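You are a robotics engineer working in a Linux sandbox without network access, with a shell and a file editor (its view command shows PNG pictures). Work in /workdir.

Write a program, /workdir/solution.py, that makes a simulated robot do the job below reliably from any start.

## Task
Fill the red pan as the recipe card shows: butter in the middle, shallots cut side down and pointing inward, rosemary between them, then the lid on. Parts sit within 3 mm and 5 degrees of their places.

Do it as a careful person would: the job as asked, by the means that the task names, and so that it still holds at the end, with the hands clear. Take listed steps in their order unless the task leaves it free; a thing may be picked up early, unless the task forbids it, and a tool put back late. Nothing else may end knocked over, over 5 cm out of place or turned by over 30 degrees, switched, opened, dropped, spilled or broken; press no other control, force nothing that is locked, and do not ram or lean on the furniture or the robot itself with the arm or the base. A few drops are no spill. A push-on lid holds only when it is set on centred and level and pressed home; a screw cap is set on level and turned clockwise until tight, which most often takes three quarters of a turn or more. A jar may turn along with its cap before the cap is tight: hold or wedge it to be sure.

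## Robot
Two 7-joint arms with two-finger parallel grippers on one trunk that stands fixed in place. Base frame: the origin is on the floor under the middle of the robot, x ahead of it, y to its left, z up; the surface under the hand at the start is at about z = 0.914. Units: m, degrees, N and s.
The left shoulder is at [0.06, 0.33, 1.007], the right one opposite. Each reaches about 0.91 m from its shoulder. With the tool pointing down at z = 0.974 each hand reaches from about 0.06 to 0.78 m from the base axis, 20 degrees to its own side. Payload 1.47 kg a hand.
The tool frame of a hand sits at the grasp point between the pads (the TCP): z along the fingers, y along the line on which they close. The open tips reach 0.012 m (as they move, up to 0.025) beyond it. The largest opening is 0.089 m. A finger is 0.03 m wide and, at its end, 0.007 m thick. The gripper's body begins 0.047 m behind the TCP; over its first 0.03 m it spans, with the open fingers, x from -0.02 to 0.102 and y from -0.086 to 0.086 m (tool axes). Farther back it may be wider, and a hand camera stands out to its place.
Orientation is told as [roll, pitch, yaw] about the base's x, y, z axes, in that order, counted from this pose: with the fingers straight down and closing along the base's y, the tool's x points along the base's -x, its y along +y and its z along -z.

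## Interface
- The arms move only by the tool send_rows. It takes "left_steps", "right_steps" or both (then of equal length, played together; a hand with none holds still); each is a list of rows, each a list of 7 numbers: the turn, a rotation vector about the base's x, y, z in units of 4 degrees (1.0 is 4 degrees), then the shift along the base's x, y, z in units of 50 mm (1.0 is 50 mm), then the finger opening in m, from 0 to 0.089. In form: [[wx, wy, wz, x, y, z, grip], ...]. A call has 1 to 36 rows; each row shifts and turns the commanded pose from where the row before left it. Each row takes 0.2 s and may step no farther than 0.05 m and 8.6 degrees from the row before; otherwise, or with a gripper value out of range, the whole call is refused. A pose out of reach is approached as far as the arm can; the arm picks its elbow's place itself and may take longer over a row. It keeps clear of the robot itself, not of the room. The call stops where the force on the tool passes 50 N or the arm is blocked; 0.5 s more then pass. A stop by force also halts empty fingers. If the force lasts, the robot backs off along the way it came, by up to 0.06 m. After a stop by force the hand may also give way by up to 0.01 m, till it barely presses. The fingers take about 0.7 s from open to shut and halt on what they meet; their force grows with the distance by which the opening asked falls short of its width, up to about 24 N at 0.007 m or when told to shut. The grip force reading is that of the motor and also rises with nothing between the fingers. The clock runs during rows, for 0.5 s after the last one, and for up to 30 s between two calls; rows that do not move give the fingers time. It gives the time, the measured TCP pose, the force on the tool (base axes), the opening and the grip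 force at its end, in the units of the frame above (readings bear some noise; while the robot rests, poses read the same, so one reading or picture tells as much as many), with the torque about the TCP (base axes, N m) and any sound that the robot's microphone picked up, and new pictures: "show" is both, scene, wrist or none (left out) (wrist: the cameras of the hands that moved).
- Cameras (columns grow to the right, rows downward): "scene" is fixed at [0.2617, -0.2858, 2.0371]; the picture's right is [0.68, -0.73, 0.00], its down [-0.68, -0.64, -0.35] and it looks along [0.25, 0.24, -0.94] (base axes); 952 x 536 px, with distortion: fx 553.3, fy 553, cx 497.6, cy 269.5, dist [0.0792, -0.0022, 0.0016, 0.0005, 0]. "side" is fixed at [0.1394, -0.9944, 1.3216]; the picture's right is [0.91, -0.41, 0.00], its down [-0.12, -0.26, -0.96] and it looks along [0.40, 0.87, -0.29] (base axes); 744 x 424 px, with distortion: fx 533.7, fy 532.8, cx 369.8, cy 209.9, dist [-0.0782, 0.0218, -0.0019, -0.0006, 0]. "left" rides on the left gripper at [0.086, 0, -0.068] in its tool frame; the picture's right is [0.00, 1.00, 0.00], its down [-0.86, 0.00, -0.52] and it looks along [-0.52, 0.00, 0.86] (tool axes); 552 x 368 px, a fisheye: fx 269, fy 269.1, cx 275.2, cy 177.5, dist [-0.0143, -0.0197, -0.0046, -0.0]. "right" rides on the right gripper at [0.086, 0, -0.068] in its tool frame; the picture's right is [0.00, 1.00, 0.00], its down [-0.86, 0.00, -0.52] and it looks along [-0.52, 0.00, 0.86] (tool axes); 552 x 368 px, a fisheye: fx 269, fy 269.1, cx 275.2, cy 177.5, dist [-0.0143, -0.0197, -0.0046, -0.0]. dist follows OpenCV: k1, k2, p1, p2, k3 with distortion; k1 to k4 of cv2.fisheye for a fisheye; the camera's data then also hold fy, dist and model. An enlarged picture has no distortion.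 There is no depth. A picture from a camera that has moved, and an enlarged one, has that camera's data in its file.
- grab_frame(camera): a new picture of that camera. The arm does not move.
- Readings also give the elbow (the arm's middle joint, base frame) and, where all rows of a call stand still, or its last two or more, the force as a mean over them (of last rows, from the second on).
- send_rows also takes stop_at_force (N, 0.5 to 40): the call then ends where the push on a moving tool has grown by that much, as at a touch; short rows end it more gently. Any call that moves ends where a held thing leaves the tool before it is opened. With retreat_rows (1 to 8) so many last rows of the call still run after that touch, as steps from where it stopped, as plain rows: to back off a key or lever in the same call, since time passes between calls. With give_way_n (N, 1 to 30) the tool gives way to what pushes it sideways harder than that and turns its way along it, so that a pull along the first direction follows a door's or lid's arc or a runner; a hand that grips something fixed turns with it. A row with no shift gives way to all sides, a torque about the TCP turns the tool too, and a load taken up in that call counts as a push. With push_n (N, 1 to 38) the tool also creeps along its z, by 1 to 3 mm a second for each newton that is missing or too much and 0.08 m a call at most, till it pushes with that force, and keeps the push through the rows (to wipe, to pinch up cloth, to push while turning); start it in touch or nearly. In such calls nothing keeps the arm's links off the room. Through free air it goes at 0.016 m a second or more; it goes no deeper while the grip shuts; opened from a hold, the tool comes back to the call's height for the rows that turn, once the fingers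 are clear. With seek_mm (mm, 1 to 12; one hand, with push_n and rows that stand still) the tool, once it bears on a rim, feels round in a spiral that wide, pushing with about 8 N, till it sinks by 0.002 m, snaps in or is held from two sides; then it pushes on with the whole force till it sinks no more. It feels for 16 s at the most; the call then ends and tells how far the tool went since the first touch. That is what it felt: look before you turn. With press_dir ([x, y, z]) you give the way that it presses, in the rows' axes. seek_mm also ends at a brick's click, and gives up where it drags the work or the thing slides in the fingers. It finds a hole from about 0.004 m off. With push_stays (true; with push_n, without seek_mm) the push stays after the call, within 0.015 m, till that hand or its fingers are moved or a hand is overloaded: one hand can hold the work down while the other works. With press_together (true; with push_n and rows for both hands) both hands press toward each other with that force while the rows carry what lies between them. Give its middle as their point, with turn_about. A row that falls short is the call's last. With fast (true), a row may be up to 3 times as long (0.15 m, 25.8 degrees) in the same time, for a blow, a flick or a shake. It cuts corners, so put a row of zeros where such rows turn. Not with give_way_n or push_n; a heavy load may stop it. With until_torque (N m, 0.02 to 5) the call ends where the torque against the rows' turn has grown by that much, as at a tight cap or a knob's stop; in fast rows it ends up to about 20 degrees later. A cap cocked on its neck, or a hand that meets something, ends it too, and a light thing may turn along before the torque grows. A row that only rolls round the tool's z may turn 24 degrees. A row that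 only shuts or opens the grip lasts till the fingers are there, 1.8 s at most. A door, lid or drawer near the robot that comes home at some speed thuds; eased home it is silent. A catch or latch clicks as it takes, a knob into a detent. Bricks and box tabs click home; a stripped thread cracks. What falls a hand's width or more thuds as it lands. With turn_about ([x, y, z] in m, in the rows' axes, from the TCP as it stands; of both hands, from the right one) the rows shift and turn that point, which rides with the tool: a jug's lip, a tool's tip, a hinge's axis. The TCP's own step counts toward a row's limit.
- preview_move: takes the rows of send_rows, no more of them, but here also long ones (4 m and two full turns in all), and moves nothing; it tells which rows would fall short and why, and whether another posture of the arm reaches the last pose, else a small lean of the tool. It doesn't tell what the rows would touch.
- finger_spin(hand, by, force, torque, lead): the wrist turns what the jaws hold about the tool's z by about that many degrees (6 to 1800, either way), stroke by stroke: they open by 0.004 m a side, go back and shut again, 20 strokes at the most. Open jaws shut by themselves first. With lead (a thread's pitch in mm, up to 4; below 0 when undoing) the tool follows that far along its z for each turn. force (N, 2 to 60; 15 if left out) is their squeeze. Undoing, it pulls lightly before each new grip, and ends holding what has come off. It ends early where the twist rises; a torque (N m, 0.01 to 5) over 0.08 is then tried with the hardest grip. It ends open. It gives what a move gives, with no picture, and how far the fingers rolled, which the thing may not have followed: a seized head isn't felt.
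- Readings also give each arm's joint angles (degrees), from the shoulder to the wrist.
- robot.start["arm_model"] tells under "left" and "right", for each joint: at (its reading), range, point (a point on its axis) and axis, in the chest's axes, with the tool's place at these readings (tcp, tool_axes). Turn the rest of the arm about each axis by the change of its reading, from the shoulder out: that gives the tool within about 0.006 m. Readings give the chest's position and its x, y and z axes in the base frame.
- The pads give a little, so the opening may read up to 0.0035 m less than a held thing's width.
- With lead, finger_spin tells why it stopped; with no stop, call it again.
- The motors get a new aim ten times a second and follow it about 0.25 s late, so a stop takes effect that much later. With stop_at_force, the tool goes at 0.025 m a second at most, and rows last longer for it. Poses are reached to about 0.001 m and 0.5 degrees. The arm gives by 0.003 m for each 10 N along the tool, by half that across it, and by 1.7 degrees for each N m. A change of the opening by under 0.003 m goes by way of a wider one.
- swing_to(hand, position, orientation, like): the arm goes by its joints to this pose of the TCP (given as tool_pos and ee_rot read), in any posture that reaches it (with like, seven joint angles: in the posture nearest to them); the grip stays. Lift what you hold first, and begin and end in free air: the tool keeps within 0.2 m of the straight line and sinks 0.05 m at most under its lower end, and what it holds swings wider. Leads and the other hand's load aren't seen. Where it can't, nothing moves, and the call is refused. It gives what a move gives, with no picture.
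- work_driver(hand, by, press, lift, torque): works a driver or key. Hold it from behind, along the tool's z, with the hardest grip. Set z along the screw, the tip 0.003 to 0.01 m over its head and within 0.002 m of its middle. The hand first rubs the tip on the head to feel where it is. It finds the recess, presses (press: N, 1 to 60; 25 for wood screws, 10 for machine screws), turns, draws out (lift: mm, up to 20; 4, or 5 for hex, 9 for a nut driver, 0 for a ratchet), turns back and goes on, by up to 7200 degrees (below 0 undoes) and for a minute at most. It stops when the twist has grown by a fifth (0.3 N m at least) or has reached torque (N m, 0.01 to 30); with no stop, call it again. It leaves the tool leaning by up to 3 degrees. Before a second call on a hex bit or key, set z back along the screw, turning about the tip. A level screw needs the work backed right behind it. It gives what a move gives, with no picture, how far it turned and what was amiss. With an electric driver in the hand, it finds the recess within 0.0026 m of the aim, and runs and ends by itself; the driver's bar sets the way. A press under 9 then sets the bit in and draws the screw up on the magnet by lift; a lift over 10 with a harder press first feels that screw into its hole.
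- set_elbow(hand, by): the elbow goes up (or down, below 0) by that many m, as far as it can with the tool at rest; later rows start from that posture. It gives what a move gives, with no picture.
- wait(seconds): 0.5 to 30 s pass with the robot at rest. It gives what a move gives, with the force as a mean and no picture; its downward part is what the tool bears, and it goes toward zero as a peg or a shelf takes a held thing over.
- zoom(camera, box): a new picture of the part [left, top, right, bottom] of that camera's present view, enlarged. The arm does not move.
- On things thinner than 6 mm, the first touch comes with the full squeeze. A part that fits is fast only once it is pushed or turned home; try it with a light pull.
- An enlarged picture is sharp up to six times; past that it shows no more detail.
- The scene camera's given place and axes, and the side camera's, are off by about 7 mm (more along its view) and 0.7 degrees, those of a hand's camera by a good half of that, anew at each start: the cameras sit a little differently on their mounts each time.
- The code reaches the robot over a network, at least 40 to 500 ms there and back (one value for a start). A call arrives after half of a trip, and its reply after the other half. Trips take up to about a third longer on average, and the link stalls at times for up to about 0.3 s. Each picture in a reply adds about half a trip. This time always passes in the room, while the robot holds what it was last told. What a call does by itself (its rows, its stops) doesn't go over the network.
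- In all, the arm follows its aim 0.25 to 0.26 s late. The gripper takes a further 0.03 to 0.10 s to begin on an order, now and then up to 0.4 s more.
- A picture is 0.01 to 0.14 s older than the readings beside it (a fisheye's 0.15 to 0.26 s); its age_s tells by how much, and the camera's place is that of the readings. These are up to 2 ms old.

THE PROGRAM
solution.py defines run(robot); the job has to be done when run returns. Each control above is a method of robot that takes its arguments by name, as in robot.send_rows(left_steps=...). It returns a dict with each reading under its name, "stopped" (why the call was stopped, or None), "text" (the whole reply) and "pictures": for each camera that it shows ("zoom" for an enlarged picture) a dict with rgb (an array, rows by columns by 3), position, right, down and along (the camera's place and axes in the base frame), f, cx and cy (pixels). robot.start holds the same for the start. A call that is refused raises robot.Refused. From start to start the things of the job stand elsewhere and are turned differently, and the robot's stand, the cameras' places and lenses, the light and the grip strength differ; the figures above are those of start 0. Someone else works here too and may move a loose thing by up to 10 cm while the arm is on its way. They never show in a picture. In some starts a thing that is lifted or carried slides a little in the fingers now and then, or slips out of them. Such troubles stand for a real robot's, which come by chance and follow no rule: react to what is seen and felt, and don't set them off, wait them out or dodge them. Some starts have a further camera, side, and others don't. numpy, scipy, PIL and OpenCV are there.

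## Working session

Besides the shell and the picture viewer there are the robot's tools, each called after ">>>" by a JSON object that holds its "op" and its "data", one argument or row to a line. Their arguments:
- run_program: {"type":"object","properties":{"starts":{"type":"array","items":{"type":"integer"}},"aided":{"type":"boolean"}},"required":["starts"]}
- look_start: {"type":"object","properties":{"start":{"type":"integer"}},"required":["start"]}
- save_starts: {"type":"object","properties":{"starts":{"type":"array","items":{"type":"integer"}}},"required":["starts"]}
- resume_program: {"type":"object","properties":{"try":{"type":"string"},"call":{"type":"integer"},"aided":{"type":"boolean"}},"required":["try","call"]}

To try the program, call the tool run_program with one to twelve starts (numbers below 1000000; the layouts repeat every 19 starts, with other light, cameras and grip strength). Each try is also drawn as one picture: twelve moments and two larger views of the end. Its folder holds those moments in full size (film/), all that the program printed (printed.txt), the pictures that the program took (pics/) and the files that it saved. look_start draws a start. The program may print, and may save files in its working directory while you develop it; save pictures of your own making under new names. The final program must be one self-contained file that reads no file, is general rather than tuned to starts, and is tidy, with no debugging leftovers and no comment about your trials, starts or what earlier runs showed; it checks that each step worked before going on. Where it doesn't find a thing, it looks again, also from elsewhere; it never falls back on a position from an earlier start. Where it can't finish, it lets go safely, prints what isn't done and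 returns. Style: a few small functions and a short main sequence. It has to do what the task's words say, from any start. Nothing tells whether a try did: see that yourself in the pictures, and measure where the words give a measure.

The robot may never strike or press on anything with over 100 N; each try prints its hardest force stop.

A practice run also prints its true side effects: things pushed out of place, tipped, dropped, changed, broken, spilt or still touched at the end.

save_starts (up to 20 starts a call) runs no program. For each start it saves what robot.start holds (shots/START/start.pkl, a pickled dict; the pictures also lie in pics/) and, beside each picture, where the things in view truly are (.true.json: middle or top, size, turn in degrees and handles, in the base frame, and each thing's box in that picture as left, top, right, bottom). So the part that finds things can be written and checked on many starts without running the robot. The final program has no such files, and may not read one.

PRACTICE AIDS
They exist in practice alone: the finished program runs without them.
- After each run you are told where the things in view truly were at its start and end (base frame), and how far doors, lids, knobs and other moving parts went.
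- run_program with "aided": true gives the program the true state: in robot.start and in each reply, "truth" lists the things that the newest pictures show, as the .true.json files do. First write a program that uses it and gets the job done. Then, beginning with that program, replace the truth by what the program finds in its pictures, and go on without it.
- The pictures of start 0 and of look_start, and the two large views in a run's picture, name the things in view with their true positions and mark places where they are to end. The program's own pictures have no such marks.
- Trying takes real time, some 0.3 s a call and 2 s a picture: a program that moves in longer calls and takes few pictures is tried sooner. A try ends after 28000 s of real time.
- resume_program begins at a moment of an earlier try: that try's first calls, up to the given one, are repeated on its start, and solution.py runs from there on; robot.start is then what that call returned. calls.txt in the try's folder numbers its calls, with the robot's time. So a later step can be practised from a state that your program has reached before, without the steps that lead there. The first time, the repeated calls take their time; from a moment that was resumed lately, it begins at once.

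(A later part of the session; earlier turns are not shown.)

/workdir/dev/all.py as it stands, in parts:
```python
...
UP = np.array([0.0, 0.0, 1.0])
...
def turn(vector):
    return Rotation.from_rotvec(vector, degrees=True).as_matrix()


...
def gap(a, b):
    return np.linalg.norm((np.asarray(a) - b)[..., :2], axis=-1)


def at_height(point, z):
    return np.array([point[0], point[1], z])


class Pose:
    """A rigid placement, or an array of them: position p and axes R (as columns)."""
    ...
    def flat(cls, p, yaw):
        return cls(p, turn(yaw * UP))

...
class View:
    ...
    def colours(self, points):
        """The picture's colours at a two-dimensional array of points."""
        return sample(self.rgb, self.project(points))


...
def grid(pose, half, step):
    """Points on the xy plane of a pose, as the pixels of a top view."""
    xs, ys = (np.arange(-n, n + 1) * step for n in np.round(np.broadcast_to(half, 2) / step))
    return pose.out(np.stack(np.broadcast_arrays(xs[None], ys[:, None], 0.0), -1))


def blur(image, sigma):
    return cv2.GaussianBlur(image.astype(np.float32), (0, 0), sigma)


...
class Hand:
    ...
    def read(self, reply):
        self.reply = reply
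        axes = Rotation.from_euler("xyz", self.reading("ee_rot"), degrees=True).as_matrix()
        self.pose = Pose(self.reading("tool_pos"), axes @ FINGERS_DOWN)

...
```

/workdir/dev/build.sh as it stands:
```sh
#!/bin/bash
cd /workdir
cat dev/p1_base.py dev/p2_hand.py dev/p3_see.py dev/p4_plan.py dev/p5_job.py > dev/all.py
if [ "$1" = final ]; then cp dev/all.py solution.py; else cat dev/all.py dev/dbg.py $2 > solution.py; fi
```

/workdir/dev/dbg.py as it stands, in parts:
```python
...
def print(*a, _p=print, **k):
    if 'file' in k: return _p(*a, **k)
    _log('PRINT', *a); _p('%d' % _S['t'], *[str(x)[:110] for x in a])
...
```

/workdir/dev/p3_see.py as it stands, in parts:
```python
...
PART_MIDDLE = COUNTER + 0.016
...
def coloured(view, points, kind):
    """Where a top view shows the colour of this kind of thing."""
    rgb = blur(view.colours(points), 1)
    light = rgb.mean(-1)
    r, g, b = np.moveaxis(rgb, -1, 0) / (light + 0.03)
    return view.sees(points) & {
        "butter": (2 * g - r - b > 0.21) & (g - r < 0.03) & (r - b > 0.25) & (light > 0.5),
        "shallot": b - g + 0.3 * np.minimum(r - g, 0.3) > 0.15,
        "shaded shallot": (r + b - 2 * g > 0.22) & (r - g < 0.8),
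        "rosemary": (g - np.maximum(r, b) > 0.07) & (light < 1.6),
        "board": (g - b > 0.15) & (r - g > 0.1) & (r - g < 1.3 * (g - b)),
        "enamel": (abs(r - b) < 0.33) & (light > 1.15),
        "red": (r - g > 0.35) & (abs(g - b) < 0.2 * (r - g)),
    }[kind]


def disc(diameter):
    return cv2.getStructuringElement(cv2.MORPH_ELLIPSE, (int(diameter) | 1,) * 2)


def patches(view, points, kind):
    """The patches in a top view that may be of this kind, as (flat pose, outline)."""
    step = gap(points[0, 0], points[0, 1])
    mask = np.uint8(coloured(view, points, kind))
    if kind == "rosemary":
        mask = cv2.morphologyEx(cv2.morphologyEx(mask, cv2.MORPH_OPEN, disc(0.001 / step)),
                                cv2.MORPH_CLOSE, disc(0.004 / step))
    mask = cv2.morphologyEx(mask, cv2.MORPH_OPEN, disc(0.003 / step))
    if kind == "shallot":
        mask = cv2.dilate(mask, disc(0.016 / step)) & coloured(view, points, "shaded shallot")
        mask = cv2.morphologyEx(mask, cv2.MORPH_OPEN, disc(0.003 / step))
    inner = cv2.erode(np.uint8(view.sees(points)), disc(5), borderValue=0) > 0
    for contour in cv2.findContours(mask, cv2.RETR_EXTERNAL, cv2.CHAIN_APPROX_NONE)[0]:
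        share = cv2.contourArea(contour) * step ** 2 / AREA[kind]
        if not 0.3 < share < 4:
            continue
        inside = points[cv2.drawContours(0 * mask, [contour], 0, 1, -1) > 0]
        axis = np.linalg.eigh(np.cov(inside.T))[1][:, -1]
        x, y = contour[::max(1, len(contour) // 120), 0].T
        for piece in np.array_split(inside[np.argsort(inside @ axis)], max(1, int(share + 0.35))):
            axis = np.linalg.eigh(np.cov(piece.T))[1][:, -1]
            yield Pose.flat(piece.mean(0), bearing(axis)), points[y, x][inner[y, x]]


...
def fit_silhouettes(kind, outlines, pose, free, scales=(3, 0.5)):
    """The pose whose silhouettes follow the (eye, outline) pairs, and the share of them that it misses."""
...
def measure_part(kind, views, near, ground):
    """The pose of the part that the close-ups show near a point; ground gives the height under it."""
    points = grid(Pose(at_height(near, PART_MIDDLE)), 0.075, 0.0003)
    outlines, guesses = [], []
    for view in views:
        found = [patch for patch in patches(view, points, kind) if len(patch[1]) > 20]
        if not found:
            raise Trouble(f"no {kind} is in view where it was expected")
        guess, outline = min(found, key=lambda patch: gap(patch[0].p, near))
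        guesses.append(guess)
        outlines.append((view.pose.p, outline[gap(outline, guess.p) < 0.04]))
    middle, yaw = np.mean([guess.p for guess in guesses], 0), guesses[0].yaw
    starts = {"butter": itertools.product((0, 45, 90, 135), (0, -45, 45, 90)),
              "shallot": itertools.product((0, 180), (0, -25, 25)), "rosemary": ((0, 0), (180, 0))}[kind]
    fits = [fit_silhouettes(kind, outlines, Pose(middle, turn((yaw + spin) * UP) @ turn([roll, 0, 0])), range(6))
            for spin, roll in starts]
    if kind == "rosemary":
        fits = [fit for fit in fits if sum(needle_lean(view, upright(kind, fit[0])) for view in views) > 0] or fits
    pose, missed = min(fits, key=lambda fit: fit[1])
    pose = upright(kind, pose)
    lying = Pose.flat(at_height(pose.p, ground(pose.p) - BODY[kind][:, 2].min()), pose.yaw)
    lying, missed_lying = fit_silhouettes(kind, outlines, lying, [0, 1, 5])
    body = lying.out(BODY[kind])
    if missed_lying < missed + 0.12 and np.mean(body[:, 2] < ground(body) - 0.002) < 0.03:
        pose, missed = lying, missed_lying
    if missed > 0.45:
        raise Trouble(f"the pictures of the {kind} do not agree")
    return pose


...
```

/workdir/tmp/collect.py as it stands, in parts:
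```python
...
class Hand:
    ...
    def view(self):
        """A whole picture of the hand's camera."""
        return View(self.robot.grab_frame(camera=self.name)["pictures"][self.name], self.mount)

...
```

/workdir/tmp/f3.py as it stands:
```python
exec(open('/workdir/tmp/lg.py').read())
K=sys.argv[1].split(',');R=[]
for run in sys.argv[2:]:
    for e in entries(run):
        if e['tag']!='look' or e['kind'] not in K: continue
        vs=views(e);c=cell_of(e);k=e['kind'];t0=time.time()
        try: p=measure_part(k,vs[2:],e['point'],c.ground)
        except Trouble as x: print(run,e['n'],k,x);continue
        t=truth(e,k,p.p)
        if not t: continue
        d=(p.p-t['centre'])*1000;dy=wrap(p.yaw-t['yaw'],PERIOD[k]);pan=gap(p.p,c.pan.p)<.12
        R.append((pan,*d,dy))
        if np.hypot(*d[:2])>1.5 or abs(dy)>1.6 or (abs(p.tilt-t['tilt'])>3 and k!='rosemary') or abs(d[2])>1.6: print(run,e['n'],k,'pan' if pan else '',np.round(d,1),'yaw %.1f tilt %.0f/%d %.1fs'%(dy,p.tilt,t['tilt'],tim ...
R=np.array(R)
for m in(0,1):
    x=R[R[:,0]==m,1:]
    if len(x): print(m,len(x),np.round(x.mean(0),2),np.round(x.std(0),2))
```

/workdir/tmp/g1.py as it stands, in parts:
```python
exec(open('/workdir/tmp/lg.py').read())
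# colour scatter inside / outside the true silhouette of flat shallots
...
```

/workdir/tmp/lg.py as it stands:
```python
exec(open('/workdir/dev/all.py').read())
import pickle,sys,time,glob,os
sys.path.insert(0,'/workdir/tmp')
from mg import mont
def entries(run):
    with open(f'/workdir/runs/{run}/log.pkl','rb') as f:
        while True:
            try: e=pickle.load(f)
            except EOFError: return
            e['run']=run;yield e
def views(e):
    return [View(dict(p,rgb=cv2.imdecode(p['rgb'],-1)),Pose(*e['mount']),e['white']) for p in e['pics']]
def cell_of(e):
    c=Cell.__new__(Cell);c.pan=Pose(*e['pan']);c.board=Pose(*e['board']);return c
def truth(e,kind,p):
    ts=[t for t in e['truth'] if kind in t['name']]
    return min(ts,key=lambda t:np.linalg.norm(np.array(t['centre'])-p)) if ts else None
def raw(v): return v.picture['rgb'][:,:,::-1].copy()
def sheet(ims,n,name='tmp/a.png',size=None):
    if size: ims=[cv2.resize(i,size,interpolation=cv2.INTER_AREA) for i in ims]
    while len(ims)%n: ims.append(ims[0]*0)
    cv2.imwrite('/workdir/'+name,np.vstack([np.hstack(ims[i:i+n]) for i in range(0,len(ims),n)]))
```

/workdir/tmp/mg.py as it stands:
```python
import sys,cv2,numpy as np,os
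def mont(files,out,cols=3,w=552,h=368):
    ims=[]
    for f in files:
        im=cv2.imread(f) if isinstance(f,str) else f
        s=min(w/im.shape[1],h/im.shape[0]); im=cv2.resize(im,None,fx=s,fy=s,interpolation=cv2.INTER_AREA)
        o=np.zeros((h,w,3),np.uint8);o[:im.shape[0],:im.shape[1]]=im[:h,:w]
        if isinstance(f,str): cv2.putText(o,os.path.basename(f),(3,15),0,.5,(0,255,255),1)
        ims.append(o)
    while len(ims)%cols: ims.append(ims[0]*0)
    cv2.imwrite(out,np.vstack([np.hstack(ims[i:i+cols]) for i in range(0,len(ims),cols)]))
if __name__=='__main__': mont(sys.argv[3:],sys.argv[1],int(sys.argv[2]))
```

View /workdir/tmp/a.png

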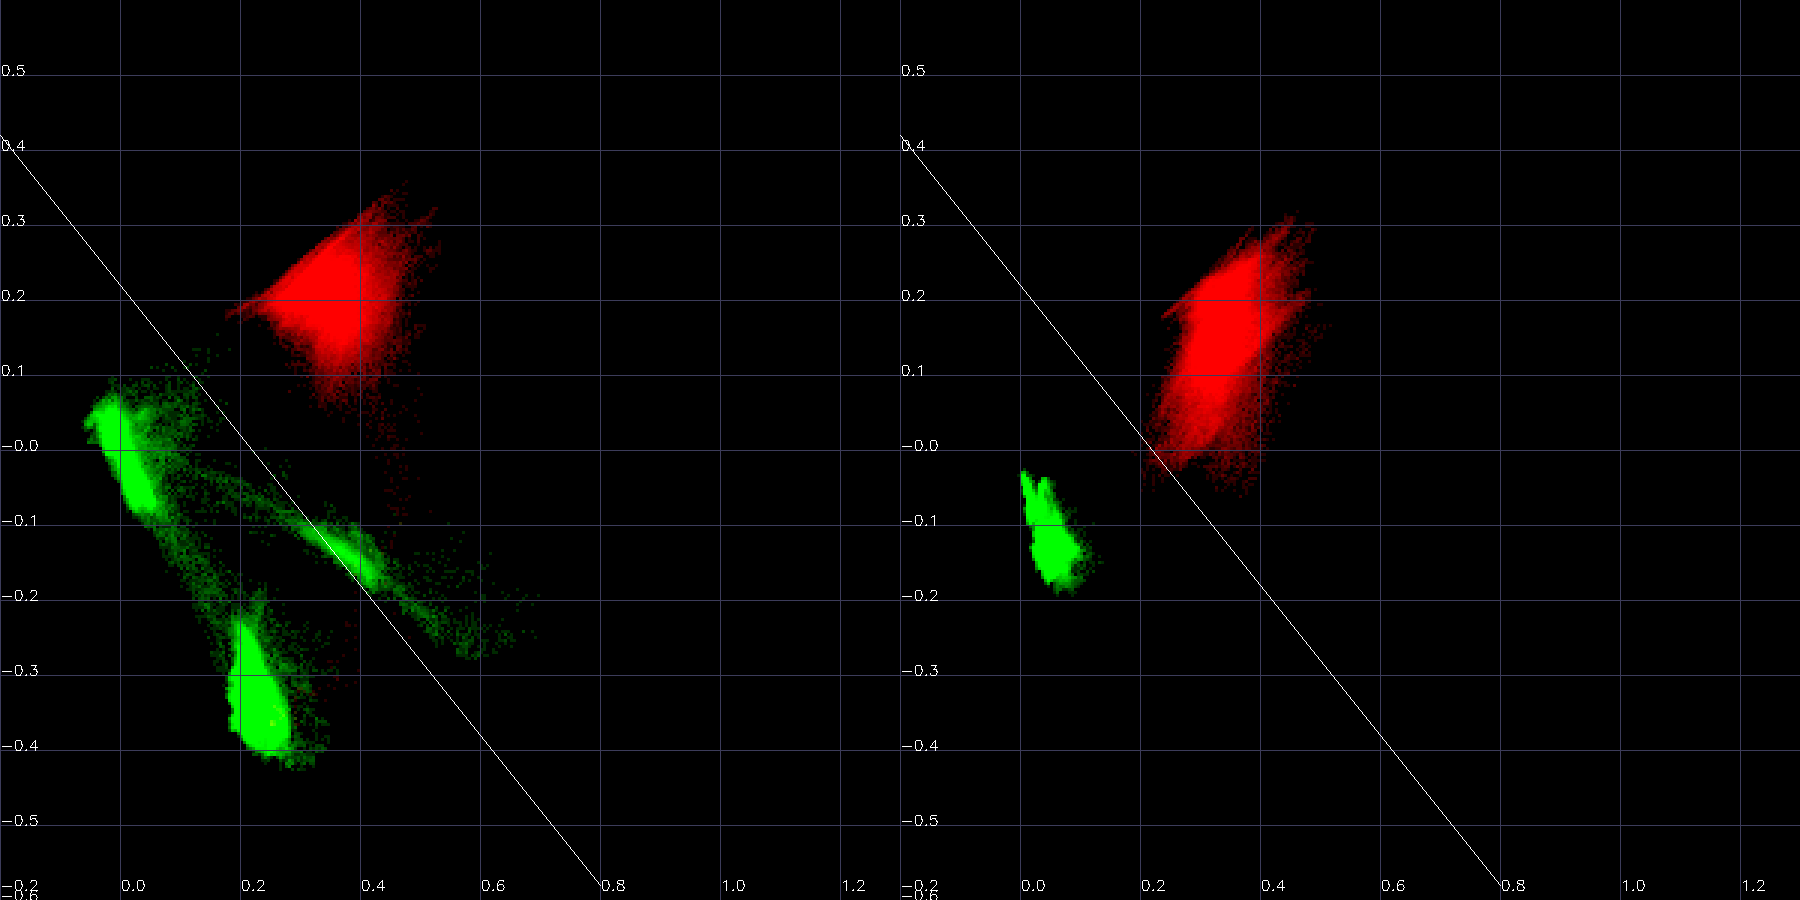

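```bash
cd /workdir; python - <<'EOF'
s=open('dev/p3_see.py').read()
s=s.replace('"shaded shallot": (r + b - 2 * g > 0.22) & (r - g < 0.8),','"shaded shallot": (r + b - 2 * g > 0.2) & (b - g > -0.05) & (r - g < 0.8),')
open('dev/p3_see.py','w').write(s)
EOF
bash dev/build.sh
cat > tmp/g2.py <<'EOF'
exec(open('/workdir/tmp/lg.py').read())
kind=sys.argv[1]
for run in sys.argv[2:]:
    for e in entries(run):
        if e['tag']!='look' or e['kind']!=kind: continue
        t=truth(e,kind,e['point'])
        if not t: continue
        vs=views(e);c=cell_of(e)
        P=Pose.flat(np.array(t['centre'])+[0,0,.0005],t['yaw'])
        pts=grid(Pose(at_height(P.p,PART_MIDDLE)),.075,.0003);O=[]
        try:
          for v in vs[2:]:
            g,o=min([p for p in patches(v,pts,kind) if len(p[1])>20],key=lambda p:gap(p[0].p,P.p));O.append((v.pose.p,o))
        except ValueError: print(run,e['n'],'none');continue
        single=[fit_silhouettes(kind,[o],P,[0,1,5]) for o in O]
        ly,ml=fit_silhouettes(kind,O,P,[0,1,5]);zf,mz=fit_silhouettes(kind,O,P,[0,1,2,5])
        fr,mf=min([fit_silhouettes(kind,O,Pose(P.p,P.R@turn([r,0,0])),range(6)) for r in (0,25,-25)],key=lambda f:f[1])
        base=(O[1][0]-O[0][0]);base[2]=0;base/=np.linalg.norm(base);d=(single[1][0].p-single[0][0].p)*1000
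        print(run[4:],e['n'],e['hand'][0],'pan' if gap(P.p,c.pan.p)<.12 else '   ','T%2d'%t['tilt'],'along %5.1f across %5.1f'%(d@base,d@np.cross(UP,base)),'single %.2f %.2f flat %.2f z %.2f (%.1f) free %.2f (tilt %.0f)'%(single[0][1],single[1][1],ml,mz,(zf.p-P.p)[2]*1000,mf,fr.tilt))
EOF
OMP_NUM_THREADS=1 python tmp/g2.py shallot 010_start0 010_start1 > tmp/A.txt & OMP_NUM_THREADS=1 python tmp/g2.py shallot 010_start6 010_start7 > tmp/B.txt; wait; cat tmp/A.txt tmp/B.txt
```

```text
start0 77 r     T23 along  -1.0 across   0.2 single 0.26 0.22 flat 0.37 z 0.27 (2.1) free 0.13 (tilt 19)
start0 126 r     T 0 along  -0.3 across   0.3 single 0.04 0.04 flat 0.06 z 0.03 (0.6) free 0.02 (tilt 3)
start0 153 r pan T 0 along  -0.1 across   0.1 single 0.04 0.03 flat 0.04 z 0.03 (0.1) free 0.03 (tilt 2)
start0 161 l     T 0 along   0.4 across   0.2 single 0.14 0.17 flat 0.17 z 0.17 (0.3) free 0.13 (tilt 8)
start0 190 r     T 0 along   0.0 across   0.7 single 0.03 0.03 flat 0.09 z 0.09 (-0.2) free 0.06 (tilt 9)
start0 215 r pan T 0 along  -0.2 across   0.4 single 0.03 0.10 flat 0.08 z 0.08 (-0.2) free 0.06 (tilt 5)
start0 245 r pan T 0 along  -0.2 across   0.3 single 0.05 0.10 flat 0.08 z 0.08 (-0.0) free 0.07 (tilt 4)
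start0 268 r pan T 0 along   0.1 across   0.3 single 0.05 0.08 flat 0.07 z 0.06 (-0.3) free 0.06 (tilt 3)
start0 293 r pan T 0 along  -0.3 across   0.6 single 0.03 0.06 flat 0.08 z 0.07 (0.2) free 0.06 (tilt 7)
start0 318 r pan T 0 along  -0.3 across   0.6 single 0.05 0.08 flat 0.09 z 0.09 (0.2) free 0.08 (tilt 5)
start0 348 r pan T 0 along  -0.2 across   0.0 single 0.02 0.06 flat 0.04 z 0.04 (0.0) free 0.03 (tilt 33)
start0 378 r     T17 along  -2.8 across   0.6 single 0.39 0.19 flat 0.34 z 0.28 (2.8) free 0.12 (tilt 15)
start0 384 r pan T 0 along  -0.1 across   0.2 single 0.03 0.08 flat 0.06 z 0.06 (-0.2) free 0.04 (tilt 5)
start0 416 l     T14 along  -1.0 across  -0.4 single 0.35 0.36 flat 0.38 z 0.25 (3.3) free 0.15 (tilt 15)
start0 424 r pan T 0 along  -0.2 across   0.4 single 0.03 0.09 flat 0.07 z 0.07 (-0.2) free 0.05 (tilt 19)
start0 456 l     T 0 along  -0.0 across   0.4 single 0.11 0.15 flat 0.16 z 0.13 (1.0) free 0.12 (tilt 7)
start0 464 r pan T 0 along  -0.2 across   0.2 single 0.03 0.10 flat 0.07 z 0.07 (-0.2) free 0.05 (tilt 21)
start0 494 r pan T 0 along   0.0 across   0.4 single 0.03 0.11 flat 0.08 z 0.07 (-0.5) free 0.05 (tilt 19)
start0 526 l     T14 along  -0.8 across   0.5 single 0.25 0.38 flat 0.36 z 0.29 (1.7) free 0.17 (tilt 19)
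start0 534 r pan T 0 along   0.1 across   0.3 single 0.05 0.11 flat 0.09 z 0.08 (-0.4) free 0.07 (tilt 5)
start0 563 l     T14 along  -0.2 across   1.7 single 0.26 0.38 flat 0.38 z 0.29 (2.2) free 0.15 (tilt 20)
start1 67 r     T 0 along  -0.1 across   0.2 single 0.04 0.03 flat 0.04 z 0.03 (0.3) free 0.03 (tilt 3)
start1 91 r pan T 0 along   0.1 across   0.3 single 0.03 0.03 flat 0.04 z 0.03 (-0.3) free 0.02 (tilt 6)
start1 97 r     T 0 along   0.3 across   0.3 single 0.03 0.03 flat 0.05 z 0.05 (-0.2) free 0.04 (tilt 1)
start1 124 r pan T 0 along  -0.1 across  -0.0 single 0.02 0.04 flat 0.03 z 0.03 (-0.1) free 0.03 (tilt 2)
start1 154 r pan T 0 along   0.2 across   0.1 single 0.02 0.04 flat 0.04 z 0.03 (-0.5) free 0.02 (tilt 3)
start1 179 r pan T 0 along  -0.1 across   0.2 single 0.03 0.03 flat 0.03 z 0.03 (-0.1) free 0.03 (tilt 2)
start1 185 r     T 0 along   0.0 across   0.4 single 0.28 0.18 flat 0.24 z 0.23 (0.4) free 0.21 (tilt 18)
start1 200 r     T 0 along   0.2 across  -0.2 single 0.15 0.16 flat 0.16 z 0.14 (0.8) free 0.11 (tilt 5)
start1 246 r     T 0 along   0.1 across   0.4 single 0.03 0.03 flat 0.05 z 0.05 (0.2) free 0.04 (tilt 1)
start1 273 r pan T 0 along   0.3 across   0.5 single 0.05 0.04 flat 0.08 z 0.07 (-0.6) free 0.05 (tilt 6)
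start1 300 r     T 0 along   0.3 across   0.3 single 0.03 0.02 flat 0.04 z 0.04 (-0.1) free 0.03 (tilt 2)
start1 324 r pan T 0 along   0.2 across   0.6 single 0.05 0.04 flat 0.10 z 0.09 (-0.5) free 0.07 (tilt 7)
start1 351 r     T 0 along   0.2 across   0.4 single 0.03 0.02 flat 0.04 z 0.04 (0.0) free 0.04 (tilt 1)
start1 375 r pan T 0 along   0.5 across  -0.0 single 0.05 0.04 flat 0.06 z 0.03 (-1.0) free 0.03 (tilt 2)
start1 420 r pan T 0 along   0.2 across   0.3 single 0.03 0.03 flat 0.05 z 0.03 (-0.7) free 0.03 (tilt 2)
start1 446 r     T 0 along   0.0 across  -0.2 single 0.03 0.02 flat 0.03 z 0.03 (0.1) free 0.03 (tilt 4)
start1 469 r pan T 0 along   0.4 across   0.3 single 0.04 0.04 flat 0.06 z 0.03 (-0.9) free 0.03 (tilt 2)
start1 496 r     T 0 along  -0.3 across   0.0 single 0.03 0.02 flat 0.03 z 0.02 (0.5) free 0.02 (tilt 1)
start1 523 r pan T 0 along   0.4 across   0.1 single 0.04 0.04 flat 0.06 z 0.03 (-0.9) free 0.02 (tilt 2)
start1 550 r     T 0 along   0.1 across   0.4 single 0.03 0.02 flat 0.05 z 0.05 (0.3) free 0.05 (tilt 1)
start6 69 r     T 0 along  -0.1 across   0.4 single 0.06 0.08 flat 0.09 z 0.06 (0.8) free 0.06 (tilt 3)
start6 92 r pan T 0 along  -0.2 across   0.1 single 0.03 0.03 flat 0.04 z 0.03 (0.3) free 0.03 (tilt 2)
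start6 100 l     T18 along   0.2 across   0.7 single 0.15 0.41 flat 0.33 z 0.31 (0.8) free 0.22 (tilt 21)
start6 128 r     T 0 along  -0.3 across   0.1 single 0.06 0.04 flat 0.06 z 0.03 (0.7) free 0.02 (tilt 5)
start6 151 r pan T 0 along  -0.3 across   0.3 single 0.02 0.08 flat 0.06 z 0.06 (-0.0) free 0.05 (tilt 3)
start6 181 r pan T 0 along  -0.1 across  -0.1 single 0.03 0.05 flat 0.04 z 0.04 (0.1) free 0.04 (tilt 2)
start6 202 r pan T 0 along   0.1 across   0.2 single 0.05 0.07 flat 0.07 z 0.06 (-0.3) free 0.05 (tilt 2)
start6 229 r     T 0 along  -0.3 across  -0.0 single 0.06 0.04 flat 0.06 z 0.03 (0.8) free 0.02 (tilt 4)
start6 253 r pan T 0 along  -0.1 across   0.1 single 0.03 0.05 flat 0.04 z 0.04 (0.1) free 0.04 (tilt 2)
start6 276 r pan T 0 along  -0.1 across  -0.1 single 0.04 0.07 flat 0.06 z 0.06 (-0.1) free 0.05 (tilt 2)
start6 284 l     T 0 along  -0.0 across   0.3 single 0.17 0.21 flat 0.19 z 0.16 (1.0) free 0.13 (tilt 8)
start6 313 r     T 0 along  -0.0 across  -0.1 single 0.05 0.03 flat 0.04 z 0.04 (0.4) free 0.03 (tilt 3)
start6 340 r pan T 0 along  -0.0 across   0.1 single 0.05 0.04 flat 0.04 z 0.04 (-0.4) free 0.03 (tilt 4)
start6 361 r     T 0 along  -0.2 across   0.1 single 0.06 0.05 flat 0.06 z 0.04 (0.6) free 0.04 (tilt 1)
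start6 385 r pan T 0 along   0.1 across   0.3 single 0.04 0.04 flat 0.05 z 0.05 (-0.5) free 0.04 (tilt 4)
start6 412 r     T 0 along  -0.3 across  -0.1 single 0.05 0.05 flat 0.07 z 0.04 (0.8) free 0.04 (tilt 1)
start6 439 r pan T 0 along   0.2 across   0.3 single 0.05 0.05 flat 0.06 z 0.05 (-0.7) free 0.04 (tilt 4)
start6 466 r     T 0 along  -0.4 across   0.1 single 0.06 0.05 flat 0.08 z 0.03 (1.1) free 0.02 (tilt 3)
start6 492 r pan T 0 along  -0.2 across   0.2 single 0.04 0.04 flat 0.05 z 0.05 (-0.1) free 0.03 (tilt 5)
start6 518 r     T 0 along  -0.4 across   0.1 single 0.06 0.05 flat 0.09 z 0.03 (1.0) free 0.03 (tilt 1)
start6 543 r pan T 0 along   0.2 across   0.4 single 0.04 0.05 flat 0.07 z 0.05 (-0.7) free 0.04 (tilt 3)
start6 570 r     T 0 along  -0.0 across   0.1 single 0.06 0.07 flat 0.07 z 0.06 (0.5) free 0.05 (tilt 1)
start6 591 r pan T 0 along  -0.1 across   0.1 single 0.04 0.05 flat 0.05 z 0.05 (-0.4) free 0.03 (tilt 5)
start6 616 r     T 0 along   0.1 across  -0.2 single 0.07 0.05 flat 0.07 z 0.07 (0.3) free 0.04 (tilt 9)
start7 71 l     T 0 along  -0.7 across   0.2 single 0.26 0.25 flat 0.27 z 0.15 (2.0) free 0.11 (tilt 13)
start7 98 r     T 0 along  -0.0 across  -0.2 single 0.08 0.05 flat 0.07 z 0.05 (0.7) free 0.04 (tilt 6)
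start7 123 r pan T 0 along   0.1 across  -0.2 single 0.02 0.02 flat 0.02 z 0.02 (-0.1) free 0.02 (tilt 1)
start7 148 r pan T 0 along  -0.1 across  -0.3 single 0.02 0.02 flat 0.03 z 0.03 (0.3) free 0.03 (tilt 2)
start7 156 l     T 0 along  -0.1 across   0.1 single 0.07 0.04 flat 0.06 z 0.04 (0.6) free 0.03 (tilt 7)
start7 187 r     T 0 along  -0.3 across  -0.1 single 0.05 0.04 flat 0.05 z 0.03 (0.8) free 0.02 (tilt 4)
start7 212 r pan T 0 along  -0.1 across   0.1 single 0.02 0.04 flat 0.03 z 0.03 (0.0) free 0.03 (tilt 1)
start7 218 r     T 0 along  -0.2 across  -0.3 single 0.19 0.17 flat 0.19 z 0.14 (1.3) free 0.09 (tilt 20)
start7 255 r     T 0 along  -0.0 across  -0.3 single 0.05 0.04 flat 0.05 z 0.05 (0.1) free 0.03 (tilt 3)
start7 282 r pan T 0 along  -0.1 across   0.1 single 0.05 0.02 flat 0.04 z 0.04 (-0.1) free 0.02 (tilt 17)
start7 312 r pan T 0 along  -0.1 across   0.1 single 0.03 0.02 flat 0.03 z 0.03 (-0.2) free 0.02 (tilt 4)
start7 342 r pan T 0 along   0.1 across   0.1 single 0.02 0.03 flat 0.03 z 0.03 (-0.4) free 0.02 (tilt 3)
start7 372 r pan T 0 along  -0.2 across  -0.3 single 0.05 0.02 flat 0.04 z 0.04 (-0.0) free 0.03 (tilt 17)
start7 404 l     T 0 along   0.2 across   0.1 single 0.32 0.31 flat 0.32 z 0.23 (2.1) free 0.19 (tilt 11)
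start7 412 r pan T 0 along  -0.4 across  -0.3 single 0.03 0.02 flat 0.04 z 0.04 (0.0) free 0.04 (tilt 2)
start7 442 r     T 0 along   0.0 across   0.1 single 0.20 0.20 flat 0.20 z 0.17 (1.0) free 0.14 (tilt 4)
start7 448 r pan T 0 along   0.0 across   0.2 single 0.03 0.02 flat 0.03 z 0.03 (-0.3) free 0.02 (tilt 3)
start7 478 r pan T 0 along  -0.3 across  -0.1 single 0.03 0.02 flat 0.04 z 0.04 (0.0) free 0.03 (tilt 2)
start7 510 l     T 0 along  -0.0 across   0.2 single 0.32 0.29 flat 0.31 z 0.22 (2.0) free 0.18 (tilt 15)
start7 518 r pan T 0 along   0.2 across  -0.1 single 0.02 0.04 flat 0.04 z 0.03 (-0.7) free 0.02 (tilt 2)
start7 548 r     T 0 along   0.1 across  -0.2 single 0.19 0.20 flat 0.21 z 0.18 (1.0) free 0.14 (tilt 8)
start7 554 r pan T 0 along  -0.0 across  -0.0 single 0.02 0.03 flat 0.03 z 0.03 (-0.3) free 0.02 (tilt 3)
start7 584 r pan T 0 along  -0.1 across  -0.0 single 0.02 0.03 flat 0.03 z 0.03 (-0.1) free 0.03 (tilt 3)
start7 616 l     T 0 along  -0.3 across  -0.4 single 0.28 0.33 flat 0.31 z 0.23 (1.8) free 0.18 (tilt 5)
start7 624 r pan T 0 along   0.0 across   0.1 single 0.06 0.02 flat 0.04 z 0.04 (-0.2) free 0.02 (tilt 17)
start7 654 r     T 0 along   0.2 across  -0.3 single 0.17 0.18 flat 0.19 z 0.15 (1.1) free 0.12 (tilt 10)
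start7 660 r pan T 0 along   0.1 across   0.1 single 0.05 0.02 flat 0.04 z 0.03 (-0.3) free 0.02 (tilt 17)
```

```bash
cd /workdir; python - <<'EOF'
s=open('dev/p3_see.py').read()
s=s.replace('''        mask = cv2.dilate(mask, disc(0.016 / step)) & coloured(view, points, "shaded shallot")
''','''        mask = cv2.dilate(mask, disc(0.016 / step)) & coloured(view, points, "shaded shallot")
        purple = view.colours(points) @ [1, -2, 1]
        mask &= cv2.erode(mask, disc(0.003 / step)) | (blur(purple, 1) > blur(purple, 3))
''')
open('dev/p3_see.py','w').write(s)
EOF
bash dev/build.sh
OMP_NUM_THREADS=1 python tmp/g2.py shallot 010_start0 010_start1 > tmp/A.txt & OMP_NUM_THREADS=1 python tmp/g2.py shallot 010_start6 010_start7 > tmp/B.txt; wait; cat tmp/A.txt tmp/B.txt | awk '$4!="pan" || NR%4==0'
```

```text
start0 77 r     T23 along  -1.2 across   0.4 single 0.31 0.14 flat 0.37 z 0.28 (1.8) free 0.05 (tilt 22)
start0 126 r     T 0 along  -0.2 across   0.3 single 0.04 0.04 flat 0.05 z 0.03 (0.6) free 0.02 (tilt 3)
start0 161 l     T 0 along   0.4 across   0.1 single 0.04 0.03 flat 0.05 z 0.05 (-0.3) free 0.04 (tilt 5)
start0 190 r     T 0 along   0.0 across   0.7 single 0.03 0.03 flat 0.09 z 0.08 (-0.3) free 0.06 (tilt 9)
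start0 268 r pan T 0 along   0.1 across   0.3 single 0.08 0.14 flat 0.12 z 0.11 (-0.3) free 0.10 (tilt 4)
start0 378 r     T17 along  -1.0 across   0.1 single 0.42 0.08 flat 0.29 z 0.28 (1.4) free 0.06 (tilt 16)
start0 416 l     T14 along  -1.1 across   0.3 single 0.27 0.15 flat 0.25 z 0.19 (2.3) free 0.04 (tilt 15)
start0 456 l     T 0 along   0.2 across   0.4 single 0.11 0.03 flat 0.09 z 0.09 (0.0) free 0.08 (tilt 6)
start0 526 l     T14 along  -0.2 across   0.7 single 0.10 0.21 flat 0.23 z 0.22 (0.8) free 0.04 (tilt 18)
start0 534 r pan T 0 along   0.1 across   0.3 single 0.10 0.18 flat 0.15 z 0.14 (-0.4) free 0.13 (tilt 4)
start0 563 l     T14 along  -0.8 across   0.8 single 0.10 0.28 flat 0.27 z 0.22 (1.3) free 0.04 (tilt 19)
start1 67 r     T 0 along  -0.1 across   0.2 single 0.03 0.03 flat 0.03 z 0.03 (0.2) free 0.02 (tilt 3)
start1 97 r     T 0 along   0.3 across   0.3 single 0.04 0.02 flat 0.05 z 0.05 (-0.3) free 0.05 (tilt 1)
start1 185 r     T 0 along   0.2 across   0.5 single 0.24 0.04 flat 0.17 z 0.17 (-0.3) free 0.14 (tilt 19)
start1 200 r     T 0 along   0.2 across  -0.1 single 0.04 0.04 flat 0.04 z 0.04 (0.1) free 0.04 (tilt 2)
start1 246 r     T 0 along   0.2 across   0.4 single 0.03 0.02 flat 0.05 z 0.05 (0.1) free 0.04 (tilt 1)
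start1 300 r     T 0 along   0.3 across   0.3 single 0.03 0.01 flat 0.04 z 0.04 (-0.1) free 0.03 (tilt 2)
start1 351 r     T 0 along   0.3 across   0.4 single 0.03 0.02 flat 0.04 z 0.04 (0.0) free 0.04 (tilt 1)
start1 420 r pan T 0 along   0.2 across   0.3 single 0.07 0.04 flat 0.08 z 0.06 (-0.7) free 0.05 (tilt 2)
start1 446 r     T 0 along   0.0 across  -0.2 single 0.03 0.02 flat 0.03 z 0.03 (0.0) free 0.03 (tilt 4)
start1 496 r     T 0 along  -0.3 across   0.0 single 0.03 0.02 flat 0.03 z 0.02 (0.5) free 0.02 (tilt 1)
start1 523 r pan T 0 along   0.4 across   0.1 single 0.05 0.04 flat 0.07 z 0.03 (-0.9) free 0.03 (tilt 2)
start1 550 r     T 0 along   0.1 across   0.5 single 0.03 0.02 flat 0.05 z 0.05 (0.3) free 0.05 (tilt 1)
start6 69 r     T 0 along  -0.0 across   0.4 single 0.06 0.07 flat 0.08 z 0.06 (0.8) free 0.06 (tilt 3)
start6 100 l     T18 along   0.9 across  -0.2 single 0.12 0.26 flat 0.26 z 0.25 (0.1) free 0.11 (tilt 21)
start6 128 r     T 0 along  -0.3 across   0.1 single 0.05 0.04 flat 0.06 z 0.03 (0.7) free 0.02 (tilt 5)
start6 202 r pan T 0 along   0.1 across   0.2 single 0.12 0.09 flat 0.11 z 0.10 (-0.4) free 0.09 (tilt 2)
start6 229 r     T 0 along  -0.3 across  -0.0 single 0.06 0.04 flat 0.06 z 0.03 (0.8) free 0.02 (tilt 4)
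start6 284 l     T 0 along  -0.1 across   0.2 single 0.07 0.06 flat 0.07 z 0.06 (0.5) free 0.05 (tilt 5)
start6 313 r     T 0 along  -0.0 across  -0.1 single 0.05 0.03 flat 0.04 z 0.04 (0.4) free 0.03 (tilt 3)
start6 361 r     T 0 along  -0.2 across   0.1 single 0.06 0.04 flat 0.06 z 0.04 (0.6) free 0.04 (tilt 1)
start6 385 r pan T 0 along   0.1 across   0.3 single 0.04 0.06 flat 0.07 z 0.06 (-0.6) free 0.04 (tilt 4)
start6 412 r     T 0 along  -0.3 across  -0.0 single 0.05 0.05 flat 0.06 z 0.03 (0.7) free 0.03 (tilt 1)
start6 466 r     T 0 along  -0.4 across   0.1 single 0.06 0.05 flat 0.07 z 0.03 (1.1) free 0.02 (tilt 3)
start6 492 r pan T 0 along  -0.2 across   0.2 single 0.05 0.05 flat 0.06 z 0.06 (-0.2) free 0.04 (tilt 5)
start6 518 r     T 0 along  -0.4 across   0.1 single 0.06 0.05 flat 0.08 z 0.03 (1.0) free 0.03 (tilt 1)
start6 570 r     T 0 along  -0.0 across   0.1 single 0.06 0.06 flat 0.06 z 0.05 (0.5) free 0.05 (tilt 1)
start6 591 r pan T 0 along  -0.0 across   0.1 single 0.07 0.06 flat 0.07 z 0.06 (-0.4) free 0.05 (tilt 6)
start6 616 r     T 0 along   0.1 across  -0.3 single 0.07 0.05 flat 0.07 z 0.07 (0.2) free 0.04 (tilt 9)
start7 71 l     T 0 along  -0.6 across   0.0 single 0.08 0.05 flat 0.09 z 0.04 (1.1) free 0.04 (tilt 4)
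start7 98 r     T 0 along   0.0 across  -0.2 single 0.06 0.04 flat 0.06 z 0.04 (0.6) free 0.04 (tilt 5)
start7 123 r pan T 0 along   0.1 across  -0.2 single 0.02 0.02 flat 0.02 z 0.02 (-0.1) free 0.02 (tilt 1)
start7 156 l     T 0 along  -0.1 across   0.1 single 0.06 0.03 flat 0.05 z 0.04 (0.5) free 0.03 (tilt 6)
start7 187 r     T 0 along  -0.3 across  -0.1 single 0.04 0.04 flat 0.05 z 0.03 (0.7) free 0.02 (tilt 4)
start7 212 r pan T 0 along  -0.2 across   0.1 single 0.02 0.09 flat 0.06 z 0.06 (0.1) free 0.06 (tilt 2)
start7 218 r     T 0 along  -0.1 across  -0.2 single 0.07 0.05 flat 0.07 z 0.05 (0.7) free 0.03 (tilt 25)
start7 255 r     T 0 along   0.0 across  -0.3 single 0.04 0.04 flat 0.05 z 0.05 (0.1) free 0.03 (tilt 3)
start7 312 r pan T 0 along  -0.2 across   0.1 single 0.05 0.04 flat 0.05 z 0.05 (-0.2) free 0.05 (tilt 4)
start7 404 l     T 0 along  -0.1 across  -0.0 single 0.09 0.08 flat 0.08 z 0.06 (0.9) free 0.05 (tilt 6)
start7 412 r pan T 0 along  -0.5 across  -0.4 single 0.08 0.04 flat 0.08 z 0.08 (0.0) free 0.08 (tilt 2)
start7 442 r     T 0 along   0.1 across   0.2 single 0.06 0.04 flat 0.06 z 0.05 (0.2) free 0.04 (tilt 4)
start7 510 l     T 0 along   0.1 across  -0.0 single 0.08 0.06 flat 0.08 z 0.06 (0.6) free 0.05 (tilt 20)
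start7 548 r     T 0 along   0.2 across  -0.2 single 0.05 0.04 flat 0.06 z 0.06 (0.0) free 0.04 (tilt 5)
start7 584 r pan T 0 along  -0.1 across   0.0 single 0.05 0.07 flat 0.07 z 0.07 (-0.1) free 0.06 (tilt 4)
start7 616 l     T 0 along  -0.3 across  -0.1 single 0.08 0.08 flat 0.09 z 0.05 (0.9) free 0.05 (tilt 2)
start7 654 r     T 0 along   0.2 across  -0.2 single 0.05 0.04 flat 0.05 z 0.05 (0.3) free 0.04 (tilt 5)
start7 660 r pan T 0 along   0.1 across   0.1 single 0.10 0.05 flat 0.08 z 0.07 (-0.4) free 0.06 (tilt 18)
```

```bash
cd /workdir; sed -i 's/(blur(purple, 1) > blur(purple, 3))/(blur(purple, 1) > 0.8 * blur(purple, 3))/; s/missed_lying < missed + 0.12/missed_lying < missed + 0.09/' dev/p3_see.py; bash dev/build.sh
OMP_NUM_THREADS=1 python tmp/g2.py shallot 010_start0 010_start1 > tmp/A.txt & OMP_NUM_THREADS=1 python tmp/g2.py shallot 010_start6 010_start7 > tmp/B.txt; wait; cat tmp/A.txt tmp/B.txt | awk '{for(i=1;i<=NF;i++) if($i=="flat") f=$(i+1); if (f>0.075) print}'
```

```text
start0 77 r     T23 along  -1.2 across   0.3 single 0.27 0.17 flat 0.37 z 0.26 (2.0) free 0.09 (tilt 20)
start0 161 l     T 0 along   0.4 across   0.1 single 0.12 0.12 flat 0.13 z 0.13 (0.3) free 0.10 (tilt 7)
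start0 190 r     T 0 along   0.0 across   0.7 single 0.03 0.03 flat 0.09 z 0.09 (-0.2) free 0.06 (tilt 9)
start0 215 r pan T 0 along  -0.2 across   0.4 single 0.03 0.10 flat 0.08 z 0.08 (-0.2) free 0.06 (tilt 5)
start0 245 r pan T 0 along  -0.2 across   0.3 single 0.05 0.10 flat 0.08 z 0.08 (-0.0) free 0.07 (tilt 4)
start0 293 r pan T 0 along  -0.3 across   0.6 single 0.03 0.06 flat 0.08 z 0.07 (0.2) free 0.06 (tilt 7)
start0 318 r pan T 0 along  -0.3 across   0.6 single 0.05 0.08 flat 0.09 z 0.09 (0.2) free 0.08 (tilt 5)
start0 378 r     T17 along  -2.8 across   0.6 single 0.38 0.14 flat 0.32 z 0.27 (2.6) free 0.09 (tilt 15)
start0 416 l     T14 along  -1.0 across  -0.1 single 0.31 0.28 flat 0.32 z 0.22 (3.1) free 0.10 (tilt 15)
start0 456 l     T 0 along   0.0 across   0.4 single 0.09 0.11 flat 0.12 z 0.11 (0.8) free 0.10 (tilt 6)
start0 494 r pan T 0 along   0.0 across   0.4 single 0.03 0.11 flat 0.08 z 0.07 (-0.5) free 0.05 (tilt 19)
start0 526 l     T14 along  -0.6 across   0.5 single 0.19 0.33 flat 0.31 z 0.26 (1.4) free 0.11 (tilt 19)
start0 534 r pan T 0 along   0.1 across   0.3 single 0.05 0.11 flat 0.09 z 0.08 (-0.4) free 0.07 (tilt 5)
start0 563 l     T14 along  -1.2 across   0.6 single 0.18 0.36 flat 0.33 z 0.26 (1.9) free 0.10 (tilt 20)
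start1 185 r     T 0 along   0.0 across   0.5 single 0.26 0.12 flat 0.20 z 0.20 (0.3) free 0.18 (tilt 18)
start1 200 r     T 0 along   0.1 across  -0.2 single 0.13 0.12 flat 0.13 z 0.12 (0.7) free 0.09 (tilt 4)
start1 273 r pan T 0 along   0.3 across   0.5 single 0.05 0.04 flat 0.08 z 0.07 (-0.6) free 0.05 (tilt 6)
start1 324 r pan T 0 along   0.2 across   0.6 single 0.05 0.04 flat 0.10 z 0.09 (-0.5) free 0.07 (tilt 7)
start6 69 r     T 0 along  -0.1 across   0.4 single 0.06 0.08 flat 0.09 z 0.06 (0.8) free 0.06 (tilt 3)
start6 100 l     T18 along   0.1 across   0.6 single 0.15 0.39 flat 0.31 z 0.29 (0.7) free 0.19 (tilt 21)
start6 284 l     T 0 along  -0.1 across   0.3 single 0.14 0.17 flat 0.16 z 0.13 (0.9) free 0.10 (tilt 7)
start6 466 r     T 0 along  -0.4 across   0.1 single 0.06 0.05 flat 0.08 z 0.03 (1.1) free 0.02 (tilt 3)
start6 518 r     T 0 along  -0.4 across   0.1 single 0.06 0.05 flat 0.09 z 0.03 (1.0) free 0.03 (tilt 1)
start7 71 l     T 0 along  -0.5 across  -0.0 single 0.17 0.16 flat 0.18 z 0.09 (1.6) free 0.06 (tilt 12)
start7 218 r     T 0 along  -0.1 across  -0.2 single 0.13 0.10 flat 0.12 z 0.09 (1.0) free 0.06 (tilt 21)
start7 404 l     T 0 along  -0.5 across   0.0 single 0.24 0.21 flat 0.23 z 0.15 (1.7) free 0.12 (tilt 10)
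start7 442 r     T 0 along   0.1 across   0.1 single 0.15 0.13 flat 0.15 z 0.13 (0.7) free 0.10 (tilt 4)
start7 510 l     T 0 along   0.2 across  -0.0 single 0.22 0.19 flat 0.21 z 0.16 (1.5) free 0.12 (tilt 18)
start7 548 r     T 0 along   0.2 across  -0.2 single 0.12 0.15 flat 0.14 z 0.13 (0.7) free 0.10 (tilt 7)
start7 616 l     T 0 along  -0.4 across  -0.2 single 0.23 0.23 flat 0.24 z 0.17 (1.5) free 0.13 (tilt 4)
start7 654 r     T 0 along   0.2 across  -0.3 single 0.14 0.12 flat 0.14 z 0.12 (0.9) free 0.09 (tilt 9)
```

```bash
cd /workdir; for f in 0.8 1.0; do sed -i -E "s/\(blur\(purple, 1\) > [0-9.]+ \* blur/(blur(purple, 1) > $f * blur/" dev/p3_see.py; bash dev/build.sh; echo $f; OMP_NUM_THREADS=1 python tmp/f3.py shallot 010_start0 010_start1 > tmp/A.txt & OMP_NUM_THREADS=1 python tmp/f3.py shallot 010_start6 010_start7 > tmp/B.txt; wait; cat tmp/A.txt tmp/B.txt; done
```

```text
0.8
010_start0 77 shallot  [1.6 0.4 1.2] yaw 0.9 tilt 20/23 1.7s
010_start0 416 shallot  [ 1.9 -0.1  1. ] yaw -0.4 tilt 15/14 1.9s
010_start0 526 shallot  [2.8 0.2 0.6] yaw -0.2 tilt 19/14 2.2s
010_start0 563 shallot  [2.9 0.5 0.8] yaw -1.0 tilt 20/14 2.0s
0 19 [ 0.73  0.1   0.6  -0.19] [0.89 0.4  0.2  0.61]
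1 22 [0.4  0.1  0.5  0.16] [0.39 0.31 0.   0.36]
010_start7 71 shallot  [ 1.2 -0.8  2.1] yaw -0.5 tilt 12/0 1.4s
010_start7 218 shallot  [1.9 3.2 1.2] yaw 0.2 tilt 20/0 1.5s
010_start7 404 shallot  [ 2.  -0.9  1.9] yaw 0.1 tilt 10/0 1.7s
010_start7 510 shallot  [3.  0.9 1.7] yaw 0.7 tilt 18/0 1.5s
010_start7 616 shallot  [ 0.6 -0.9  1.6] yaw 0.7 tilt 5/0 1.8s
0 24 [ 0.54  0.07  0.76 -0.02] [0.75 0.83 0.51 0.51]
1 27 [-0.09  0.43  0.5   0.14] [0.33 0.38 0.   0.3 ]
1.0
010_start0 416 shallot  [ 1.6 -0.1  0.7] yaw -0.0 tilt 15/14 1.7s
010_start0 526 shallot  [2.5 0.1 0.1] yaw 0.0 tilt 18/14 1.5s
010_start0 563 shallot  [2.6 0.2 0.5] yaw -0.8 tilt 19/14 2.2s
0 19 [ 0.66  0.04  0.5  -0.15] [0.8  0.35 0.11 0.39]
1 22 [0.4  0.07 0.5  0.15] [0.39 0.31 0.   0.36]
010_start6 100 shallot  [ 0.6 -0.6  0.3] yaw -0.1 tilt 21/18 1.5s
010_start7 218 shallot  [2.5 3.4 0.5] yaw 0.0 tilt 25/0 1.8s
0 24 [ 0.27  0.16  0.49 -0.  ] [0.56 0.77 0.05 0.49]
1 27 [-0.1   0.42  0.5   0.12] [0.33 0.39 0.   0.31]
```

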